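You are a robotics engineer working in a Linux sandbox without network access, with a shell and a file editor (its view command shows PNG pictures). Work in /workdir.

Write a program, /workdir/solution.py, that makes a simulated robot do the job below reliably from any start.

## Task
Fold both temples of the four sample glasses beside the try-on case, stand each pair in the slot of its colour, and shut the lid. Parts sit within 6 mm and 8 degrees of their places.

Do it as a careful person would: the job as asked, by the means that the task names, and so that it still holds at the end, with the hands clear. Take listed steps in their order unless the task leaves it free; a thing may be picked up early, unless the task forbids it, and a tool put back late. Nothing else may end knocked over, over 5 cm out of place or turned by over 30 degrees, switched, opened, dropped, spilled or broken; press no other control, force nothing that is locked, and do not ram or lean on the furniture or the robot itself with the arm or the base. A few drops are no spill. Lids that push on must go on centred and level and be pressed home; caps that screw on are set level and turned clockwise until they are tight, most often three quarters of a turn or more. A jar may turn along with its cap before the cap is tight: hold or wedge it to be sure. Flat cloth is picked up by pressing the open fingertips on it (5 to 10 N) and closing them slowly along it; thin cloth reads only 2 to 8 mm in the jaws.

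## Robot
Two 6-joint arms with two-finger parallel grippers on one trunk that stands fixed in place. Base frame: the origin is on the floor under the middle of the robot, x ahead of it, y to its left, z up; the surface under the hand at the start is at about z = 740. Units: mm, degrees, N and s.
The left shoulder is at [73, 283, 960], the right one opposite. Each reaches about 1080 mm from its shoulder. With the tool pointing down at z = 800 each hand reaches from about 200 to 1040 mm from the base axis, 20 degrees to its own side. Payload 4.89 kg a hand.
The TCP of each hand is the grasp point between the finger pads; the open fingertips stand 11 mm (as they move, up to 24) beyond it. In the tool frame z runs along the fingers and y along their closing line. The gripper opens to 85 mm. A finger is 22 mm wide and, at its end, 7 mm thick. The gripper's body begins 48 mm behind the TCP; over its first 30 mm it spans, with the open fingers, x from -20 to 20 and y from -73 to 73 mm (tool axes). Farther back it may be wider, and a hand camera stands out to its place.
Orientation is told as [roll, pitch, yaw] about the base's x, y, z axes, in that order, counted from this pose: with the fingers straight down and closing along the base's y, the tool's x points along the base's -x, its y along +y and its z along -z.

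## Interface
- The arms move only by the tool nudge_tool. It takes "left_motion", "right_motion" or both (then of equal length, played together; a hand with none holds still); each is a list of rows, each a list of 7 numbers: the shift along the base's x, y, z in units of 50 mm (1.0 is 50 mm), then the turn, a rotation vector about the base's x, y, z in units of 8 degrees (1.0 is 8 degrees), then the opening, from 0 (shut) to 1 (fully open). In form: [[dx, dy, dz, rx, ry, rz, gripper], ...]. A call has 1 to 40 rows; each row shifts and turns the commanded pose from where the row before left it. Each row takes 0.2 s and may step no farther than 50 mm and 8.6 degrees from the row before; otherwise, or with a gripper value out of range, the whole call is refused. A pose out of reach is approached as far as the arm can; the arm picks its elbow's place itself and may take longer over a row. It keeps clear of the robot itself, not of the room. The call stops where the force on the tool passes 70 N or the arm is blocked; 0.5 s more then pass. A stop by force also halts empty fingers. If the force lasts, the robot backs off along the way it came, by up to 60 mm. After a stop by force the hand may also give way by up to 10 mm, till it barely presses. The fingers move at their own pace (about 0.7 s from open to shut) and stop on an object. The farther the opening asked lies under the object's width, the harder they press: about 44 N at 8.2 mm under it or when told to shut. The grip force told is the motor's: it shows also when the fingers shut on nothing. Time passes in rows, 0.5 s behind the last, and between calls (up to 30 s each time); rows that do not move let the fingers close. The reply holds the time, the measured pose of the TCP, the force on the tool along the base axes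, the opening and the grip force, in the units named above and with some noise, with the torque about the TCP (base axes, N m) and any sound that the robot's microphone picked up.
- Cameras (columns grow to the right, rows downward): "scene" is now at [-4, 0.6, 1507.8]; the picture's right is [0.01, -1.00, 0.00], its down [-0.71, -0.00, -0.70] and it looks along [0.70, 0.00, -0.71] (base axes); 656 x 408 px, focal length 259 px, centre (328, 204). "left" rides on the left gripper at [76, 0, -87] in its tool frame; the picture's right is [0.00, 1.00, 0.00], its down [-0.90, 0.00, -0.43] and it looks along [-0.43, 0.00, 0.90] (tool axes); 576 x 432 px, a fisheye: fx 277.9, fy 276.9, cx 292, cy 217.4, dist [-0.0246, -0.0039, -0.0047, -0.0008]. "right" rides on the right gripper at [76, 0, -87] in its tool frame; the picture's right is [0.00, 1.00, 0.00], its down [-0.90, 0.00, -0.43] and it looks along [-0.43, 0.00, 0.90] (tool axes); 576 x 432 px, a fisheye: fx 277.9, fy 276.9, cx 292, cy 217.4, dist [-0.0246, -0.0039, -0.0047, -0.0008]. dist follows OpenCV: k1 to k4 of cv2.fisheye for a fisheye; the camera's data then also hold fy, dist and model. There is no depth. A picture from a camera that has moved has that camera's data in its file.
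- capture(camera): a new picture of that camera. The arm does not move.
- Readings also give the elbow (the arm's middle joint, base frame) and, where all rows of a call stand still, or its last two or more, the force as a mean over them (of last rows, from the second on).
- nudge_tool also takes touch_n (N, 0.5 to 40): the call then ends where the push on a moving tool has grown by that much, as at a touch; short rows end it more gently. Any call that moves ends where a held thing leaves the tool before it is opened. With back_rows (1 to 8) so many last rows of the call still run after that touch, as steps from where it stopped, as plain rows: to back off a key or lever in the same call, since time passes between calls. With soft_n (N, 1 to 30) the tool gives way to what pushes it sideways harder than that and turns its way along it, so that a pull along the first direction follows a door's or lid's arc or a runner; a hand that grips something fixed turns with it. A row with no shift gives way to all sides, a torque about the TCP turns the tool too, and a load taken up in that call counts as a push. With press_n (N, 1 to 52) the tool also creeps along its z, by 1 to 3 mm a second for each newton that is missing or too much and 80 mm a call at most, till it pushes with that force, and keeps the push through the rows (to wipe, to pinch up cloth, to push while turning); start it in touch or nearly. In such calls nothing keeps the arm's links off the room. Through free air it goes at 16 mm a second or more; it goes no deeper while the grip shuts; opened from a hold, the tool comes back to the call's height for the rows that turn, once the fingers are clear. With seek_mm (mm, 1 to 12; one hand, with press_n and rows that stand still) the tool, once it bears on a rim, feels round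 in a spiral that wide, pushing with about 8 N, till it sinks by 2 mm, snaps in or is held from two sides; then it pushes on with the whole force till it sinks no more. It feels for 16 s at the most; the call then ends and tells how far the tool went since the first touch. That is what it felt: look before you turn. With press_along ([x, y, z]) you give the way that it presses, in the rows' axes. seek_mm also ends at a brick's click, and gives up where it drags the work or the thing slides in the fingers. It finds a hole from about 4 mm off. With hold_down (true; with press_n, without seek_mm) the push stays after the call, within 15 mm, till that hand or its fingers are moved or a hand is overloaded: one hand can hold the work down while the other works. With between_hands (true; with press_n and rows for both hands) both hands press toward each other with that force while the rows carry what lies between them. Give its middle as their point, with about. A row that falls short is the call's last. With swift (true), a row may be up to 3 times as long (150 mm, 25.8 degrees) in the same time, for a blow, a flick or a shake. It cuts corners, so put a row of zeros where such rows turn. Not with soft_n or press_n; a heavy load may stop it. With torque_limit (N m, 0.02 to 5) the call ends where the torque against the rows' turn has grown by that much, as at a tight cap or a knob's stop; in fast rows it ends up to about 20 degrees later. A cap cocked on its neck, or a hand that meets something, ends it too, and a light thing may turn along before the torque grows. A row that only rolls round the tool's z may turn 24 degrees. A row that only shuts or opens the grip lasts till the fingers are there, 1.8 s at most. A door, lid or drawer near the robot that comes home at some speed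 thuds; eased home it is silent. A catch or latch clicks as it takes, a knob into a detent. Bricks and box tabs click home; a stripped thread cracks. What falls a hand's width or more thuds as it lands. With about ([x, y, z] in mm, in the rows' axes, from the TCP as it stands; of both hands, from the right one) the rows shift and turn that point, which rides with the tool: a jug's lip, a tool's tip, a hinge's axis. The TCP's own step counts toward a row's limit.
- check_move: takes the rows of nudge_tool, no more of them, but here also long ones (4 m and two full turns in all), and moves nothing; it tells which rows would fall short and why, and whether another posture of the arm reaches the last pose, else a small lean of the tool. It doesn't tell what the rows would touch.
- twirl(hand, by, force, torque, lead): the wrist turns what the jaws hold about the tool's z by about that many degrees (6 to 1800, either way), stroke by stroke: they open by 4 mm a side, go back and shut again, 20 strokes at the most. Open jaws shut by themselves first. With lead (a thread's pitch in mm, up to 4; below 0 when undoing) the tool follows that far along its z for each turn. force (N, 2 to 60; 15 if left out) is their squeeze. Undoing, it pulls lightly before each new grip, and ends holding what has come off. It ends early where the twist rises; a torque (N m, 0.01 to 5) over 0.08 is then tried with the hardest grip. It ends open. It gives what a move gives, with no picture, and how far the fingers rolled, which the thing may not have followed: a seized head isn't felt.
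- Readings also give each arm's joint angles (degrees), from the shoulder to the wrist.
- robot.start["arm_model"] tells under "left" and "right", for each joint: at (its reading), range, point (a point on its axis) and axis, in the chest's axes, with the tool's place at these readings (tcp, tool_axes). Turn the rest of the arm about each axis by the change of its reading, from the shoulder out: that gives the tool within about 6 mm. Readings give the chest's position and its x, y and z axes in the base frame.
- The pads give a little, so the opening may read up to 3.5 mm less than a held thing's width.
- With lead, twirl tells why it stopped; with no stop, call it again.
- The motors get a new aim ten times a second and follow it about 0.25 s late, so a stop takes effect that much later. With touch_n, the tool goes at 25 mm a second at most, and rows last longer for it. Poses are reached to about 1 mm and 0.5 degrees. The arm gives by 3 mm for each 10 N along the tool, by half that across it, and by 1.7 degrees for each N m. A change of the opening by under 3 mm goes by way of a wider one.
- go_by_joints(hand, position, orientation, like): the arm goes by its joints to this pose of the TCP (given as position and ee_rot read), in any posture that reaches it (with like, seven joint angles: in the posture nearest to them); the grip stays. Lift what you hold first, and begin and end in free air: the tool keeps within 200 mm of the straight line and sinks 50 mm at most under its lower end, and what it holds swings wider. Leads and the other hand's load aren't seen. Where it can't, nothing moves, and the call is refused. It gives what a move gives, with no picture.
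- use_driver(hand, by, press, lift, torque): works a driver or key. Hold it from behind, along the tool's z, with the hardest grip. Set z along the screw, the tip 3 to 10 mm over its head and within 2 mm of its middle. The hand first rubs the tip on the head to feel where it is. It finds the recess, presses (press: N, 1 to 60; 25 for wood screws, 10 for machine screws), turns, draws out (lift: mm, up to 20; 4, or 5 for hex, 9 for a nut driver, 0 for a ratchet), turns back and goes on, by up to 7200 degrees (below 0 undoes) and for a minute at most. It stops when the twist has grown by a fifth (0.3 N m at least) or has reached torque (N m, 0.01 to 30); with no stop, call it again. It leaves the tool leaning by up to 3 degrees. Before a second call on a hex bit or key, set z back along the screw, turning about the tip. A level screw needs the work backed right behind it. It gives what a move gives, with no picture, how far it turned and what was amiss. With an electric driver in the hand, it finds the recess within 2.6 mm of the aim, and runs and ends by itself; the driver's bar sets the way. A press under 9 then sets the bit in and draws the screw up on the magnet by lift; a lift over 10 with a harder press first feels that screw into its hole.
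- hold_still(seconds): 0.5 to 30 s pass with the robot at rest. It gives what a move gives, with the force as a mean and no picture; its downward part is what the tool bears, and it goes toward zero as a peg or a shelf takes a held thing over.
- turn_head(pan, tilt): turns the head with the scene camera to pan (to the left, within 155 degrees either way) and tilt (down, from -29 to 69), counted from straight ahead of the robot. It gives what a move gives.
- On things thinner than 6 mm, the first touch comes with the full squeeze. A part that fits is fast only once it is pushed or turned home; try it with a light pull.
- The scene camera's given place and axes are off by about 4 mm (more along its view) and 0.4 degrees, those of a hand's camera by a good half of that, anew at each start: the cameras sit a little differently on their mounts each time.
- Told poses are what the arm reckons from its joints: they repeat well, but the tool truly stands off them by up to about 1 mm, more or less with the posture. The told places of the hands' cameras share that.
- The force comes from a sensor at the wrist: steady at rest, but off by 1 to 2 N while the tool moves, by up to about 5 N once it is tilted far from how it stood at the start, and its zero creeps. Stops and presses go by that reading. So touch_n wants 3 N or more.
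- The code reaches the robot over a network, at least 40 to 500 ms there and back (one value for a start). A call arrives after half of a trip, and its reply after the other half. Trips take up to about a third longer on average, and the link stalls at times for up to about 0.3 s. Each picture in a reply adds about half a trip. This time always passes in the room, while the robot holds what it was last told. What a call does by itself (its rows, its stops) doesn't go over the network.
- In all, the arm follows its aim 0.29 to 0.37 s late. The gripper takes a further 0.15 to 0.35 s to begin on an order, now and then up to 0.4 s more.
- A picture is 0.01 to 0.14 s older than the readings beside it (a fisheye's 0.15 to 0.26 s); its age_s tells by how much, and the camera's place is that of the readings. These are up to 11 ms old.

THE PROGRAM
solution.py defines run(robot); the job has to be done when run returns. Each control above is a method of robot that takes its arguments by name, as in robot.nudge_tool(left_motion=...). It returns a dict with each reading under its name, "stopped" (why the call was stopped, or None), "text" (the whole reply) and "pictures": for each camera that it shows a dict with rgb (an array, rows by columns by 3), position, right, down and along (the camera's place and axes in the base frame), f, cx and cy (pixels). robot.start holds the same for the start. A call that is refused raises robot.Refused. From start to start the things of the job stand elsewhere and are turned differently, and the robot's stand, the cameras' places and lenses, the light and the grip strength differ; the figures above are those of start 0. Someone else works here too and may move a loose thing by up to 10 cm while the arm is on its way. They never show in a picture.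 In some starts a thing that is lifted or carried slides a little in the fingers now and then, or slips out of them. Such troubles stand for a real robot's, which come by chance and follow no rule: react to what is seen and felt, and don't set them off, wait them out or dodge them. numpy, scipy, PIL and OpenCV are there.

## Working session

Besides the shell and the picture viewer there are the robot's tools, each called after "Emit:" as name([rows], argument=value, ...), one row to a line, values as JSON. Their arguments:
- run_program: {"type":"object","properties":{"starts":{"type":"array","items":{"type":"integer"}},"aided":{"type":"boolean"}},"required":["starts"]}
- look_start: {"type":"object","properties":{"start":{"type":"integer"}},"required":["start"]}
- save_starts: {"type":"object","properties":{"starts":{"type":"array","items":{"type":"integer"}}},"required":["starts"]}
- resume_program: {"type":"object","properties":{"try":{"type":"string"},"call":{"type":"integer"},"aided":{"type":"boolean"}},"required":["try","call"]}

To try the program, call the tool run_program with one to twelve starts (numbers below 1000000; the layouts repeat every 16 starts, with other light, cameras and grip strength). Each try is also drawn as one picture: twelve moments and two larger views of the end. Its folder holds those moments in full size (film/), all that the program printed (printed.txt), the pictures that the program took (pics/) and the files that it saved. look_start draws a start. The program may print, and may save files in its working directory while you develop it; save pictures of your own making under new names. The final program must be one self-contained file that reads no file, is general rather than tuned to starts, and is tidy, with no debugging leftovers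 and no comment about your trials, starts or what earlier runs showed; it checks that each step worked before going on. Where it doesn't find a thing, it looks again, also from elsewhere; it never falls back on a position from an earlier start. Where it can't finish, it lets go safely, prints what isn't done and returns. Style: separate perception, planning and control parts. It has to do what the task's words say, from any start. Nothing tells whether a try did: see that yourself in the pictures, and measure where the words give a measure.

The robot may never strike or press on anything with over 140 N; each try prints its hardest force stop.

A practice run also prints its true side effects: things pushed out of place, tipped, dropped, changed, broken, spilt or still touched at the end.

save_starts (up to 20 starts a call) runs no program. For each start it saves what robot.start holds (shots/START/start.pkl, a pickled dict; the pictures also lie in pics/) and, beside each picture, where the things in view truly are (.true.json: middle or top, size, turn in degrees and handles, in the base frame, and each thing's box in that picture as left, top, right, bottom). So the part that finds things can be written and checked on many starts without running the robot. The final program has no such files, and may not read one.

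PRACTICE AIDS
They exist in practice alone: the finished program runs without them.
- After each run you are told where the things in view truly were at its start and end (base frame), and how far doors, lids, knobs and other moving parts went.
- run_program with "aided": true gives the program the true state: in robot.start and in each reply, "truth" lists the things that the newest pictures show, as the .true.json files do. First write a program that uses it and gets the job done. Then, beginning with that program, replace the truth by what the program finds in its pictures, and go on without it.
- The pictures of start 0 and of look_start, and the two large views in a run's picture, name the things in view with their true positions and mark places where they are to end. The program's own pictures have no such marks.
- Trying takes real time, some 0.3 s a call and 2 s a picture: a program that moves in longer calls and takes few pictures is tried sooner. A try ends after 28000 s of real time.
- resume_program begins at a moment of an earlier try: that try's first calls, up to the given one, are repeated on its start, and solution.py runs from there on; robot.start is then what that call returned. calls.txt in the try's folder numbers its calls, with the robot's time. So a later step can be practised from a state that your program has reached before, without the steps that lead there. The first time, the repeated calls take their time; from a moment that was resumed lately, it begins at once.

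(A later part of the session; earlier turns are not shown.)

View /tmp/a.png

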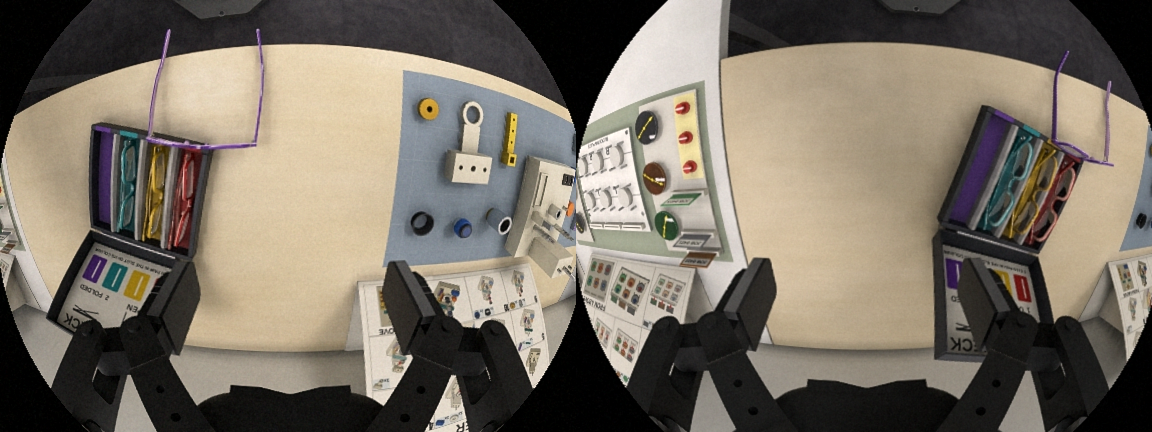

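```bash
cd /workdir && wc -l src/*.py && cat build.sh && cat src/00_head.py
```

```text
  236 src/00_head.py
  449 src/10_perception.py
  473 src/20_planning.py
   72 src/30_control.py
  377 src/40_job.py
 1607 total
#!/bin/bash
cd /workdir; cat src/*.py > solution.py
[ "$1" = dev ] && cat dev/log.py >> solution.py
[ -n "$2" ] && cat "$2" >> solution.py
python3 -m py_compile solution.py && wc -l solution.py
"""Fold four pairs of glasses, stand each in the slot of its colour and shut the case.

One hand takes a pair by a rim and holds it just over the table while the shut fingers of
the other hand push the temples in. The first hand then lowers the pair into its slot.

Parts: shapes, perception, planning, control and the job. Lengths are in mm, angles in
degrees, and a pose is a 4 x 4 matrix in the robot's base frame unless it is said otherwise.
"""
import heapq
import itertools
from collections import Counter
from dataclasses import dataclass, field, replace
from functools import cached_property
from typing import NamedTuple

import cv2
import numpy as np
from scipy.spatial import cKDTree
from scipy.spatial.distance import cdist
from scipy.spatial.transform import Rotation

HANDS = ("left", "right")
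OUTWARD = {"left": 1, "right": -1}
OTHER = {"left": "right", "right": "left"}
TABLE_Z = 740.0


# ======================================================================================
# Shapes
# ======================================================================================

def shift(x=0.0, y=0.0, z=0.0):
    pose = np.eye(4)
    pose[:3, 3] = x, y, z
    return pose


def turn(x=0.0, y=0.0, z=0.0):
    """The turn by a rotation vector."""
    pose = np.eye(4)
    pose[:3, :3] = cv2.Rodrigues(np.radians([x, y, z]))[0]
    return pose


def apply(pose, points):
    return np.asarray(points, float) @ pose[:3, :3].T + pose[:3, 3]


def inverse(pose):
    return np.linalg.inv(pose)


def yaw_of(pose):
    return float(np.degrees(np.arctan2(pose[1, 0], pose[0, 0])))


def wrap(angle):
    return (angle + 180.0) % 360.0 - 180.0


def on_table(x, y, yaw, height=0.0):
    return shift(x, y, TABLE_Z + height) @ turn(z=yaw)


def stood_under(pose):
    """The upright pose on the table under a pose."""
    return on_table(*pose[:2, 3], yaw_of(pose))


def rotation_between(start, end):
    return Rotation.from_matrix(end[:3, :3] @ start[:3, :3].T).as_rotvec(degrees=True)


def gap_between(start, end):
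    """How far apart two poses are: the distance and the angle."""
    return np.linalg.norm(end[:3, 3] - start[:3, 3]), np.linalg.norm(rotation_between(start, end))


def is_near(start, end, distance, angle):
    return bool(np.all(np.less_equal(gap_between(start, end), (distance, angle))))


def blend(start, end, shares):
    """Poses on the straight way between two poses."""
    shares = np.asarray(shares, float)[:, None]
    poses = np.tile(np.eye(4), (len(shares), 1, 1))
    turns = Rotation.from_rotvec(shares * rotation_between(start, end), degrees=True)
    poses[:, :3, :3] = turns.as_matrix() @ start[:3, :3]
    poses[:, :3, 3] = start[:3, 3] + shares * (end[:3, 3] - start[:3, 3])
    return poses


def polyline(corners, step):
    """Evenly spaced points along a line through the corners."""
    corners = np.asarray(corners, float)
    way = np.r_[0, np.cumsum(np.linalg.norm(np.diff(corners, axis=0), axis=1))]
    at = np.linspace(0, way[-1], max(2, int(round(way[-1] / step)) + 1))
    return np.stack([np.interp(at, way, column) for column in corners.T], axis=1)


@dataclass(frozen=True)
class Box:
    pose: np.ndarray
    low: tuple
    high: tuple

    def corners(self):
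        return apply(self.pose, list(itertools.product(*zip(self.low, self.high))))


class Table(NamedTuple):
    """The edges of the bare part of the table."""
    front: float
    back: float
    right: float
    left: float


# The hand. A tool that points straight down, with its camera toward the robot:
TOOL_DOWN = np.diag([-1.0, 1.0, -1.0, 1.0])
FULL_OPENING = 85.0
FINGERTIP = 24.0                        # beyond the TCP, with the fingers nearly shut
FINGER_HALF_WIDTH, FINGER_THICKNESS = 11.0, 7.5
CAMERA_IN_TOOL = (76.0, 0.0, -87.0)


def pointing(heading, tilt):
    """The tool with its camera behind it, tilted so that it points toward the heading."""
    return turn(z=heading) @ turn(y=-tilt) @ TOOL_DOWN


def fingertips_at(point, heading, tilt):
    return shift(*point) @ pointing(heading, tilt) @ shift(z=-FINGERTIP)


# A pair of glasses stands on its brow. Its frame lies under the middle of the front, with
# x along the front, y toward the temples and z up. A side is the sign of x.
SIDES = (-1, 1)
HINGE = (67.0, 6.5)
RIM_OUTLINE = [(15, 2), (62.5, 2), (65, 7.5), (63.2, 24), (61, 30.5), (57, 33.7), (51, 35.5),
               (26, 35.5), (19.5, 33.7), (14.7, 28), (13.8, 21.5), (11, 9), (12.5, 5), (15, 2)]
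TEMPLE_LINE = [(3, 0, 4.4), (4.8, 30, 4.4), (5.9, 60, 3.9), (5.2, 84, 3.1), (2.4, 103, 3.9),
               (0.8, 114, 9.2), (-4.8, 143, 24.5)]    # outward of, behind and over the hinge
TEMPLE_OUTSIDE = 7.0                    # its outer face halfway along, outward of the hinge
LENS_SLOPE = 5.7
FOLDED, FOLDED_OVER = 89.0, 85.2        # a temple that lies on the front; one that lies on the other


def front_depth(x):
    """The y of the curved front at x."""
    return -6.7 + 0.148 * np.maximum(np.abs(x) - 8, 0)


def front_wires(step):
    outlines = [[(side * x, z) for x, z in outline] for side in SIDES
                for outline in (RIM_OUTLINE, [(0, 3.5), (11, 3.5)], [(64, 5), (70, 5)])]
    lines = [polyline(outline, step) for outline in outlines]
    return [np.c_[line[:, 0], front_depth(line[:, 0]), line[:, 1]] for line in lines]


def hinge_frame(side, fold):
    """A temple's frame within its pair: x outward, y along the temple."""
    return shift(side * HINGE[0], HINGE[1]) @ turn(z=side * fold) @ np.diag([side, 1.0, 1.0, 1.0])


@dataclass(frozen=True)
class Pair:
    colour: str
    pose: np.ndarray
    folds: tuple = (0.0, 0.0)           # of the temples, in the order of SIDES

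    def fold_of(self, side):
        return self.folds[SIDES.index(side)]

    def folded(self, side, fold):
        return replace(self, folds=tuple(fold if each == side else self.fold_of(each) for each in SIDES))

    def is_on_table(self):
        return is_near(self.pose, stood_under(self.pose), 1, 1)

    def wires(self, step):
        """The middle lines of all its parts, within the pair."""
        temple = polyline(TEMPLE_LINE, step)
        return front_wires(step) + [apply(hinge_frame(side, fold), temple)
                                    for side, fold in zip(SIDES, self.folds)]

    def points(self, step):
        return apply(self.pose, np.vstack(self.wires(step)))

    def boxes(self):
        hinges = [self.pose @ hinge_frame(side, fold) for side, fold in zip(SIDES, self.folds)]
        return ([Box(self.pose, (-71, -8, 0), (71, 4, 37))]
                + [Box(hinge, (0, 0, 0), (8, 112, 9)) for hinge in hinges]
                + [Box(hinge, (-6, 112, 0), (3, 145, 27)) for hinge in hinges])


# The case's frame lies on the table under its middle, with x along the slots toward the hinge.
SLOT_Y = {"red": 72.0, "yellow": 24.0, "teal": -24.0, "purple": -72.0}
COLOURS = tuple(SLOT_Y)
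SLOT_HALF = (80.0, 18.0)
SLOT_FLOOR = 4.5
CASE_HALF = (88.0, 98.0)
CASE_HEIGHT = 26.0
LABEL_HALF_WIDTH = 15.3
LID_LENGTH, LID_THICKNESS, LID_OPEN = 177.0, 25.0, 112.0
FOLDED_MIDDLE = 6.5                     # the y of the middle of a folded pair


def lid_frame(case, angle):
    """At the hinge, with the lid along -x and its outside toward z."""
    return case @ shift(CASE_HALF[0] + 1, 0, CASE_HEIGHT) @ turn(y=angle)


def tray_box(case):
    return Box(case, (-CASE_HALF[0], -CASE_HALF[1], 0), (*CASE_HALF, CASE_HEIGHT))


def lid_box(case, angle=LID_OPEN):
    return Box(lid_frame(case, angle), (-LID_LENGTH - 6, -CASE_HALF[1], 0),
               (0, CASE_HALF[1], LID_THICKNESS))


def is_over(case, points):
    """For each point, whether it lies in the tray or over it."""
    return np.all(np.abs(apply(inverse(case), points)[..., :2]) < CASE_HALF, axis=-1)


def is_in_slot(case, pair):
    return is_over(case, pair.pose[:3, 3]) and min(pair.folds) > 60 and pair.pose[2, 3] < TABLE_Z + SLOT_FLOOR + 7


def seat_in(case, colour, reverse):
    """Where a folded pair stands in its slot, facing one way or the other."""
    return (case @ shift(0, SLOT_Y[colour], SLOT_FLOOR) @ turn(z=180.0 * reverse)
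            @ shift(y=-FOLDED_MIDDLE))
```

```bash
cd /workdir && cat src/10_perception.py
```

```text
# ======================================================================================
# Perception
# ======================================================================================

TABLE_COLOUR = np.array([1.11, 1.0, 0.835])     # red, green and blue in neutral light
BURNT_OUT = 247
OPEN_FINGER_CORNER = (9.6, 10.0)                # the x and z of a pad's end, in the tool's frame
CASE_EDGE_INSET = 0.9                           # of the tray's rounded edges


@dataclass(frozen=True)
class Calibration:
    offset: tuple = (0.0, 0.0, 0.0)     # of the camera from its told place, in its own axes
    gains: tuple = (1.0, 1.0, 1.0)      # that undo its colour cast


class View:
    """A picture with the model of its camera."""

    def __init__(self, picture, calibration=Calibration()):
        self.picture = picture
        self.axes = np.array([picture[axis] for axis in ("right", "down", "along")], float)
        self.position = np.array(picture["position"], float) + calibration.offset @ self.axes
        self.focal = np.array([picture["f"], picture.get("fy", picture["f"])])
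        self.centre = np.array([picture["cx"], picture["cy"]]) - 0.5
        self.rgb = picture["rgb"].astype(np.float32) * np.float32(calibration.gains)
        red, green = self.rgb[..., 0], self.rgb[..., 1]
        np.maximum(red, TABLE_COLOUR[0] * green, out=red, where=picture["rgb"][..., 0] > BURNT_OUT)

    def project(self, points):
        local = (np.asarray(points, float) - self.position) @ self.axes.T
        across = np.linalg.norm(local[..., :2], axis=-1) + 1e-9
        angle = np.minimum(np.arctan2(across, local[..., 2]), 1.35)
        if self.picture.get("model") == "fisheye":
            radius = angle * np.polyval([*self.picture["dist"][::-1], 1.0], angle ** 2)
        else:
            radius = np.tan(angle)
        return local[..., :2] * (radius / across)[..., None] * self.focal + self.centre

    def sees(self, points):
        pixels = self.project(points)
        inside = (pixels > 2).all(-1) & (pixels < np.array(self.rgb.shape[1::-1]) - 3).all(-1)
        if self.picture.get("model") == "fisheye":
            inside &= np.linalg.norm(pixels - self.centre, axis=-1) < 1.02 * self.focal[0]
        return inside

    def sample(self, image, points):
        return sample(image, self.project(points))

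    def outline(self, box):
        """The pixels that a box covers."""
        corners = box.corners()
        edges = [polyline(corners[[i, i | bit]], 15) for i in range(8) for bit in (1, 2, 4)
                 if not i & bit]
        mask = np.zeros(self.rgb.shape[:2], np.uint8)
        hull = cv2.convexHull(self.project(np.vstack(edges)).round().astype(np.int32))
        return cv2.fillConvexPoly(mask, hull, 1).astype(bool)

    @cached_property
    def smooth(self):
        return cv2.GaussianBlur(self.rgb, (0, 0), 0.7)

    @cached_property
    def brightness(self):
        return self.smooth.max(axis=2)

    @cached_property
    def shade(self):
        """The brightness as a share of that of the bright things in view."""
        return self.brightness / np.float32(np.percentile(self.brightness, 85))

    @cached_property
    def hues(self):
        """Red against green and green against blue."""
        red, green, blue = cv2.split(self.smooth)
        level = (red + green + blue) / 3 + 20
        return (red - green) / level, (green - blue) / level

    @cached_property
    def colours(self):
        """For each colour, from 0 to 1, how plainly each pixel shows it."""
        a, b = self.hues
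        strength = {"red": np.minimum(a - 0.7 * b - 0.06, 0.6 * a + 2.0 * b),
                    "yellow": np.minimum.reduce([0.7 * b - 0.13, b - 1.1 * a, 2 * a + 0.1]),
                    "teal": np.minimum(-a + 0.35 * b - 0.05, -1.3 * a - 0.9 * np.abs(b - 0.03) + 0.05),
                    "purple": np.minimum.reduce([-b + 0.3 * a - 0.02, 2 * a + 0.02, 0.22 - b - 0.7 * a])}
        lit = np.clip(self.shade / 0.08 - 2.5, 0, 1)
        return {colour: np.clip((value - 0.03) / 0.12, 0, 1) * lit for colour, value in strength.items()}

    @cached_property
    def bare_table(self):
        a, b = self.hues
        return ((np.abs(a - 0.095) < 0.05) & (np.abs(b - 0.15) < 0.06)
                & (self.brightness > 50)).astype(np.float32)


def sample(image, pixels):
    grid = pixels.reshape(-1, pixels.shape[-2], 2).astype(np.float32)
    values = cv2.remap(image, grid[..., 0], grid[..., 1], cv2.INTER_LINEAR)
    return values.reshape(pixels.shape[:-1] + image.shape[2:])


def robust_step(errors, values, spread, scale, weights=1.0):
    """One Gauss-Newton step on errors(values); the values are held to 0 by their spread."""
    now = errors(values)
    jacobian = np.stack([(errors(values + 0.05 * unit) - now) / 0.05 for unit in np.eye(len(values))], 1)
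    weights = weights / (1 + (now / scale) ** 2) ** 2
    prior = 1 / np.asarray(spread, float) ** 2
    normal = jacobian.T @ (jacobian * weights[:, None]) + np.diag(prior)
    return values - np.linalg.solve(normal, jacobian.T @ (weights * now) + prior * values)


def edge_samples(edges, step):
    """Points on edges (start, end, a direction to the bright side), each with two neighbours."""
    rows = []
    for start, end, bright in edges:
        points = polyline([start, end], step)
        along = (points[-1] - points[0]) / np.linalg.norm(points[-1] - points[0])
        rows.append(np.stack([points, points + along, points + bright], axis=1))
    return np.vstack(rows)


def fit_edges(brightness, project, spread, reaches):
    """Fit the values with which project(values) puts edge samples on dark-to-bright edges.

    Returns them and, for each sample, whether it lies on an edge.
    """
    image = np.log(brightness + 15)
    values = np.zeros(len(spread))
    for reach in reaches:
        at, along, bright = np.moveaxis(project(values), 1, 0)
        normal = (along - at)[:, ::-1] * [1, -1]
        normal *= (np.sign(((bright - at) * normal).sum(1)) / np.linalg.norm(normal, axis=1))[:, None]
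        offsets = np.arange(-reach - 1, reach + 1.01, 0.25)
        profiles = sample(brightness, at[:, None] + offsets[:, None] * normal[:, None])
        rise = profiles[:, 8:] - profiles[:, :-8]
        best = rise.argmax(1)
        found = at + offsets[4:-4][best, None] * normal
        clear = sample(image, found + 2 * normal) - sample(image, found - 2 * normal) > 0.15

        def errors(trial):
            return ((project(trial)[:, 0] - found) * normal).sum(1)

        for _ in range(4):
            values = robust_step(errors, values, spread, max(1.0, reach / 3), clear)
    return values, clear & (np.abs(errors(values)) < 1.5)


def camera_offset(pictures, tool, opening):
    """Find where a hand's camera sits from the outlines of its own open fingers.

    The pictures have different backgrounds; the last one was taken with the tool at `tool`.
    """
    view = View(pictures[-1])
    brightness = np.max([View(picture).brightness for picture in pictures], axis=0)
    (near, tip), ends, flanks = OPEN_FINGER_CORNER, [], []
    for side in SIDES:
        inner, outer = side * opening / 2, side * (opening / 2 + FINGER_THICKNESS)
        ends += [((near, inner + side * 1.5, tip), (near, outer - side * 1.5, tip), (0, 0, 1))]
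        flanks += [((near, outer, tip - 2), (near, outer, tip - 9), (0, side, 0)),
                   ((near - 3, inner, tip), (2 - near, inner, tip), (0, -side, 0)),
                   ((-near, inner, tip - 5), (-near, inner, tip - 25), (0, -side, 0))]
    samples = apply(tool, np.vstack([edge_samples(ends, 0.2), edge_samples(flanks, 1.5)]))
    offset, on_edge = fit_edges(brightness, lambda values: view.project(samples - values @ view.axes),
                                (3, 3, 3), (20, 10, 5, 3, 2))
    return tuple(offset) if on_edge.mean() > 0.5 else None


def colour_gains(views, case):
    """The gains that give the table beside the case its own colour."""
    ring = apply(case, [(x, side * y, 0) for x in range(-80, 161, 8) for y in range(120, 240, 8)
                        for side in SIDES])
    pixels = np.vstack([view.sample(view.smooth, ring)[view.sees(ring)] for view in views])
    level = pixels.max(1)
    pixels = pixels[(level >= 0.6 * np.percentile(level, 80)) & (level < BURNT_OUT - 4) & (pixels.min(1) > 1)]
    if len(pixels) < 10:
        return Calibration.gains
    return tuple(TABLE_COLOUR / np.median(pixels / pixels[:, 1:2], axis=0))


class Map:
    """A grid of cells over the table in front of the robot."""

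    def __init__(self, cell):
        self.cell = cell
        self.xs, self.ys = np.arange(350, 1250, cell), np.arange(-650, 650, cell)

    def points(self, height):
        x, y = np.meshgrid(self.xs, self.ys, indexing="ij")
        return np.stack([x, y, np.full(x.shape, TABLE_Z + height)], axis=-1)

    def sum_at(self, layer, offsets):
        """For each cell, the mean of the layer at these offsets from it."""
        steps = np.round(np.asarray(offsets)[:, :2] / self.cell).astype(int)
        reach = np.abs(steps).max()
        kernel = np.zeros((2 * reach + 1,) * 2, np.float32)
        np.add.at(kernel, tuple((steps + reach).T), 1 / len(steps))
        return cv2.filter2D(layer, -1, kernel, borderType=cv2.BORDER_CONSTANT)

    def peak(self, scores):
        i, j = np.unravel_index(scores.argmax(), scores.shape)
        return float(scores[i, j]), self.xs[i], self.ys[j]


def measure_table(views, case):
    """Find how far the bare table goes on around the case."""
    grid = Map(5.0)
    points = grid.points(0.0)
    bare = np.max([view.sample(view.bare_table, points) * view.sees(points) for view in views], axis=0)
    x, y = case[:2, 3]

    def stretch(places, shares, middle, sure):
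        blocked = places[(shares < 0.4) & (np.abs(places - middle) > sure)]
        return blocked[blocked < middle].max(initial=places[0]), blocked[blocked > middle].min(initial=places[-1])

    beside = (np.abs(grid.ys - y) > 130) & (np.abs(grid.ys - y) < 320)
    front, back = stretch(grid.xs, bare[:, beside].mean(1), x, 120)
    right, left = stretch(grid.ys, bare[(grid.xs > front + 20) & (grid.xs < back - 220)].mean(0), y, 300)
    return Table(front, back, right, left)


def search_case(view):
    """Look all over the table for the four coloured slots; gives a rough pose or None."""
    grid = Map(4.0)
    points = grid.points(SLOT_FLOOR + 6)
    layers = {colour: view.sample(view.colours[colour], points) for colour in COLOURS}
    best = (0.0,)
    for yaw in range(-90, 91, 4):
        shares = []
        for colour, middle in SLOT_Y.items():
            floor = [(x, middle + y, 0) for x in range(-84, 85, 4) for y in (-10, -5, 0, 5, 10)]
            shares.append(grid.sum_at(layers[colour], apply(turn(z=yaw), floor)))
        best = max(best, (*grid.peak(np.sqrt(np.abs(shares)).mean(0) ** 2), yaw))
    return on_table(*best[1:]) if best[0] > 0.4 else None


def fit_case(view, guess):
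    """Fit the outline of the tray and its coloured labels; gives the pose or None."""
    (front, half), top = np.subtract(CASE_HALF, CASE_EDGE_INSET), CASE_HEIGHT
    eye = apply(inverse(guess), view.position)
    height = 0.0 if eye[0] < -front else top
    edges = [((-front, 6 - half, height), (-front, half - 6, height), (-1, 0, 0))]
    for side in SIDES:
        height = 0.0 if side * eye[1] > half else top
        edges.append(((6 - front, side * half, height), (front - 20, side * half, height), (0, side, 0)))
    for middle in SLOT_Y.values():
        edges.append(((6.4 - front, middle - 12, top), (6.4 - front, middle + 12, top), (-1, 0, 0)))
        for side in SIDES:
            end = middle + side * LABEL_HALF_WIDTH
            edges.append(((1 - front, end, top), (5 - front, end, top), (0, -side, 0)))
    samples = edge_samples(edges, 2.5)
    samples = samples[view.sees(apply(guess, samples[:, 0]))]
    if len(samples) < 120:
        return None

    def pose(values):
        return guess @ shift(*values[:2]) @ turn(z=values[2])

    values, on_edge = fit_edges(view.brightness, lambda trial: view.project(apply(pose(trial), samples)),
                                (20, 20, 10), (18, 12, 7, 4, 3, 2))
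    lengthwise = np.abs(samples[:, 1, 0] - samples[:, 0, 0]) > 0.5
    good = min(on_edge[lengthwise].sum(), on_edge[~lengthwise].sum()) > 35
    return pose(values) if good and slots_seen(view, pose(values)) >= 3 else None


def locate_case(guess, views):
    """Find the case at its last place or anywhere else; or give None."""
    for guesses in ([guess], map(search_case, views)):
        for rough in guesses:
            fits = [fit_case(view, rough) for view in views if rough is not None]
            fits = [fit for fit in fits if fit is not None]
            if fits:
                return blend(fits[0], fits[-1], [0.5])[0]
    return None


def slots_seen(view, case):
    """How many of the labels show their colour where the case's pose says."""
    labels = {colour: apply(case, [(4 - CASE_HALF[0], middle + y, CASE_HEIGHT) for y in range(-12, 13, 3)])
              for colour, middle in SLOT_Y.items()}
    return sum(view.sample(view.colours[colour], points).mean() > 0.5 for colour, points in labels.items())


class Sighting:
    """The pixels of a view that can belong to the pair of one colour."""

    def __init__(self, view, colour, case):
        self.view = view
        middle = SLOT_Y[colour]
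        painted = [Box(case, (-SLOT_HALF[0] - 2, middle - SLOT_HALF[1] - 2, SLOT_FLOOR),
                       (SLOT_HALF[0] + 2, middle + SLOT_HALF[1] + 2, SLOT_FLOOR + 2)),
                   Box(case, (-CASE_HALF[0] - 3, middle - 19, CASE_HEIGHT - 1),
                       (11 - CASE_HALF[0], middle + 19, CASE_HEIGHT + 1)),
                   Box(lid_frame(case, LID_OPEN), (-85, 0.85 * middle - 25, 16), (-20, 0.85 * middle + 25, 23))]
        alike = np.any([view.outline(box) for box in painted], axis=0)
        self.colour = view.colours[colour] * ~alike
        self.hidden = (alike | ((view.shade < 0.42) & (self.colour < 0.3))).astype(np.float32)
        rows, columns = np.nonzero(self.colour > 0.1)
        self.pixels = np.c_[columns, rows].astype(float)
        self.weights = self.colour[rows, columns]

    @cached_property
    def nearby_colour(self):
        return cv2.dilate(self.colour, np.ones((3, 3), np.uint8))

    def shown(self, points):
        """For each point: whether it is in plain view, and how well its colour shows."""
        colour = self.view.sample(self.nearby_colour, points)
        plain = self.view.sees(points) & ((self.view.sample(self.hidden, points) < 0.5) | (colour > 0.5))
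        return plain, np.minimum(1.5 * colour, 1) * plain


def support_of(points, sightings):
    """How many of the points are in plain view, and how many of these show the colour.

    Thin parts pale with distance, so a far view counts for less than a near one.
    """
    distances = np.array([max(np.linalg.norm(sighting.view.position - points.mean(0)), 350)
                          for sighting in sightings])
    counts = np.array([sighting.shown(points) for sighting in sightings], float).sum(2)
    return (distances.min() / distances) ** 5 @ counts


def score_of(pair, sightings, above=0.0):
    """From 0 to 1: how surely the pair is there, to judge by its parts above a height."""
    wire = np.vstack(pair.wires(3.0))
    points = apply(pair.pose, wire[wire[:, 2] > above])
    plain, colour = support_of(points, sightings)
    return colour / (plain + 0.05 * len(points)) * min(plain / len(points) / 0.7, 1)


# How far a fit may take a pair from its guess: shifts, turns and the folds of the temples.
STANDING = (30, 30, 0.02, 0.02, 0.02, 20, 2, 2)
LEANING = (30, 30, 20, 15, 15, 20, 8, 8)
SEATED = (10, 3, 0.02, 0.02, 0.02, 3, 0.02, 0.02)
HELD = (8, 0.4, 8, 0.5, 10, 0.3, 4, 4)
CLOSE_REACHES = (6, 4, 3, 3)


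def fit_pair(guess, sightings, spread, reaches=(12, 8, 6, 4, 4, 3, 3), pivot=np.zeros(3)):
    """Fit the wire model of a pair to the pixels of its colour, which lie within reach of it."""
    def model(values):
        pose = guess.pose @ shift(*pivot + values[:3]) @ turn(*values[3:6]) @ shift(*-pivot)
        return replace(guess, pose=pose, folds=tuple(guess.folds + values[6:]))

    ends = np.cumsum([len(wire) for wire in guess.wires(1.5)]) - 1
    neighbour = np.arange(ends[-1] + 1) + 1
    neighbour[ends] = ends - 1
    values = np.zeros(8)
    for reach in reaches:
        points, links, weights = model(values).points(1.5), [], []
        for sighting in sightings:
            view = sighting.view
            at = view.project(points)
            size = np.linalg.norm(points - view.position, axis=1) / view.focal[0]
            distance, index = cKDTree(at).query(sighting.pixels, distance_upper_bound=2 * reach / size.min())
            near = np.isfinite(distance)
            index, pixels = index[near], sighting.pixels[near]
            along = at[neighbour[index]] - at[index]
            along /= np.linalg.norm(along, axis=1, keepdims=True) + 1e-9
            away = pixels - at[index]
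            beyond = np.abs((away * along).sum(1)) * size[index] > 1.5
            normal = np.where(beyond[:, None], away / (distance[near, None] + 1e-9), along[:, ::-1] * [1, -1])
            links.append((view, index, pixels, normal * size[index, None]))
            weights.append(sighting.weights[near] * np.minimum(size[index], 0.7) ** 2 / 8)

        def errors(trial):
            moved = model(trial).points(1.5)
            return np.concatenate([((view.project(moved)[index] - pixels) * normal).sum(1)
                                   for view, index, pixels, normal in links])

        for _ in range(2):
            values = robust_step(errors, values, spread, 1.5 * reach, np.concatenate(weights))
    return model(values)


def search_folds(pair, sightings):
    """The pair with each temple at the angle at which the most of it shows its colour."""
    temple = polyline(TEMPLE_LINE, 3.0)

    def support(side, fold):
        plain, colour = support_of(apply(pair.pose @ hinge_frame(side, fold), temple), sightings)
        return 2 * colour - plain - 0.03 * abs(fold - pair.fold_of(side))

    angles = np.linspace(0, FOLDED, 45)
    return replace(pair, folds=tuple(max(angles, key=lambda fold: support(side, fold)) for side in SIDES))


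def measure_pair(guess, views, case, spread, pivot=np.zeros(3)):
    """Measure the pose and the folds of a pair from close by; gives None if it isn't there."""
    sightings = [Sighting(view, guess.colour, case) for view in views]
    pair = search_folds(fit_pair(guess, sightings, spread, pivot=pivot), sightings)
    pair = fit_pair(pair, sightings, spread, CLOSE_REACHES, pivot)
    return pair if score_of(pair, sightings) > 0.55 else None


def search_pair(like, sightings, height):
    """Rough guesses, from all over the table, for a level pair at a height that is folded like this one."""
    grid = Map(3.0)
    wire = np.vstack(like.wires(3.0))
    levels = {height + 4: wire[wire[:, 2] < 10], height + 34: wire[wire[:, 2] > 28]}
    peaks = []
    for sighting in sightings:
        ridges = cv2.GaussianBlur(sighting.colour, (0, 0), 1.5) - cv2.GaussianBlur(sighting.colour, (0, 0), 8)
        layers = {level: sighting.view.sample(ridges, grid.points(level)) for level in levels}
        peaks += sorted((*grid.peak(sum(len(part) * grid.sum_at(layers[level], apply(turn(z=yaw), part))
                                        for level, part in levels.items())), yaw)
                        for yaw in range(0, 360, 5))[-2:]
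    return [replace(like, pose=on_table(*peak[1:], height)) for peak in sorted(peaks)[-5:]]


def locate_loose(guess, views, case):
    """Find a pair on the table, or else leaning on something, at its last place or anywhere; or give None."""
    sightings = [Sighting(view, guess.colour, case) for view in views]

    def attempts():
        yield [replace(guess, pose=stood_under(guess.pose))], STANDING
        yield search_pair(guess, sightings, 0.0), STANDING
        yield [guess] + search_pair(guess, sightings, CASE_HEIGHT), LEANING

    def score(pair):
        if pair.is_on_table():
            return score_of(pair, sightings) * (is_over(case, pair.points(5.0)).mean() < 0.1)
        return (score_of(pair, sightings) - 0.1) * (pair.pose[2, 2] > 0.8)

    fits = []
    for guesses, spread in attempts():
        fits += [fit_pair(each, sightings, spread) for each in guesses]
        best = max(fits, key=score)
        if score(best) > 0.75:
            break
    return best if score(best) > 0.5 else None


def locate_in_case(guesses, views, case):
    """Find a folded pair in a slot by the tops of its rims; or give None."""
    sightings = [Sighting(view, guesses[0].colour, case) for view in views]
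    fits = [fit_pair(guess, sightings, SEATED, CLOSE_REACHES) for guess in guesses]
    scores = [score_of(pair, sightings, above=CASE_HEIGHT - 2) for pair in fits]
    return fits[np.argmax(scores)] if max(scores) > 0.55 else None


def is_seated(pair, case):
    """Whether a pair that stands in the case is at its place."""
    seat = min((seat_in(case, pair.colour, reverse) for reverse in (False, True)),
               key=lambda pose: gap_between(pose, pair.pose)[1])
    along, across, _ = apply(inverse(seat), pair.pose[:3, 3])
    return abs(along) < 4.5 and abs(across) < 10 and gap_between(seat, pair.pose)[1] < 5
```

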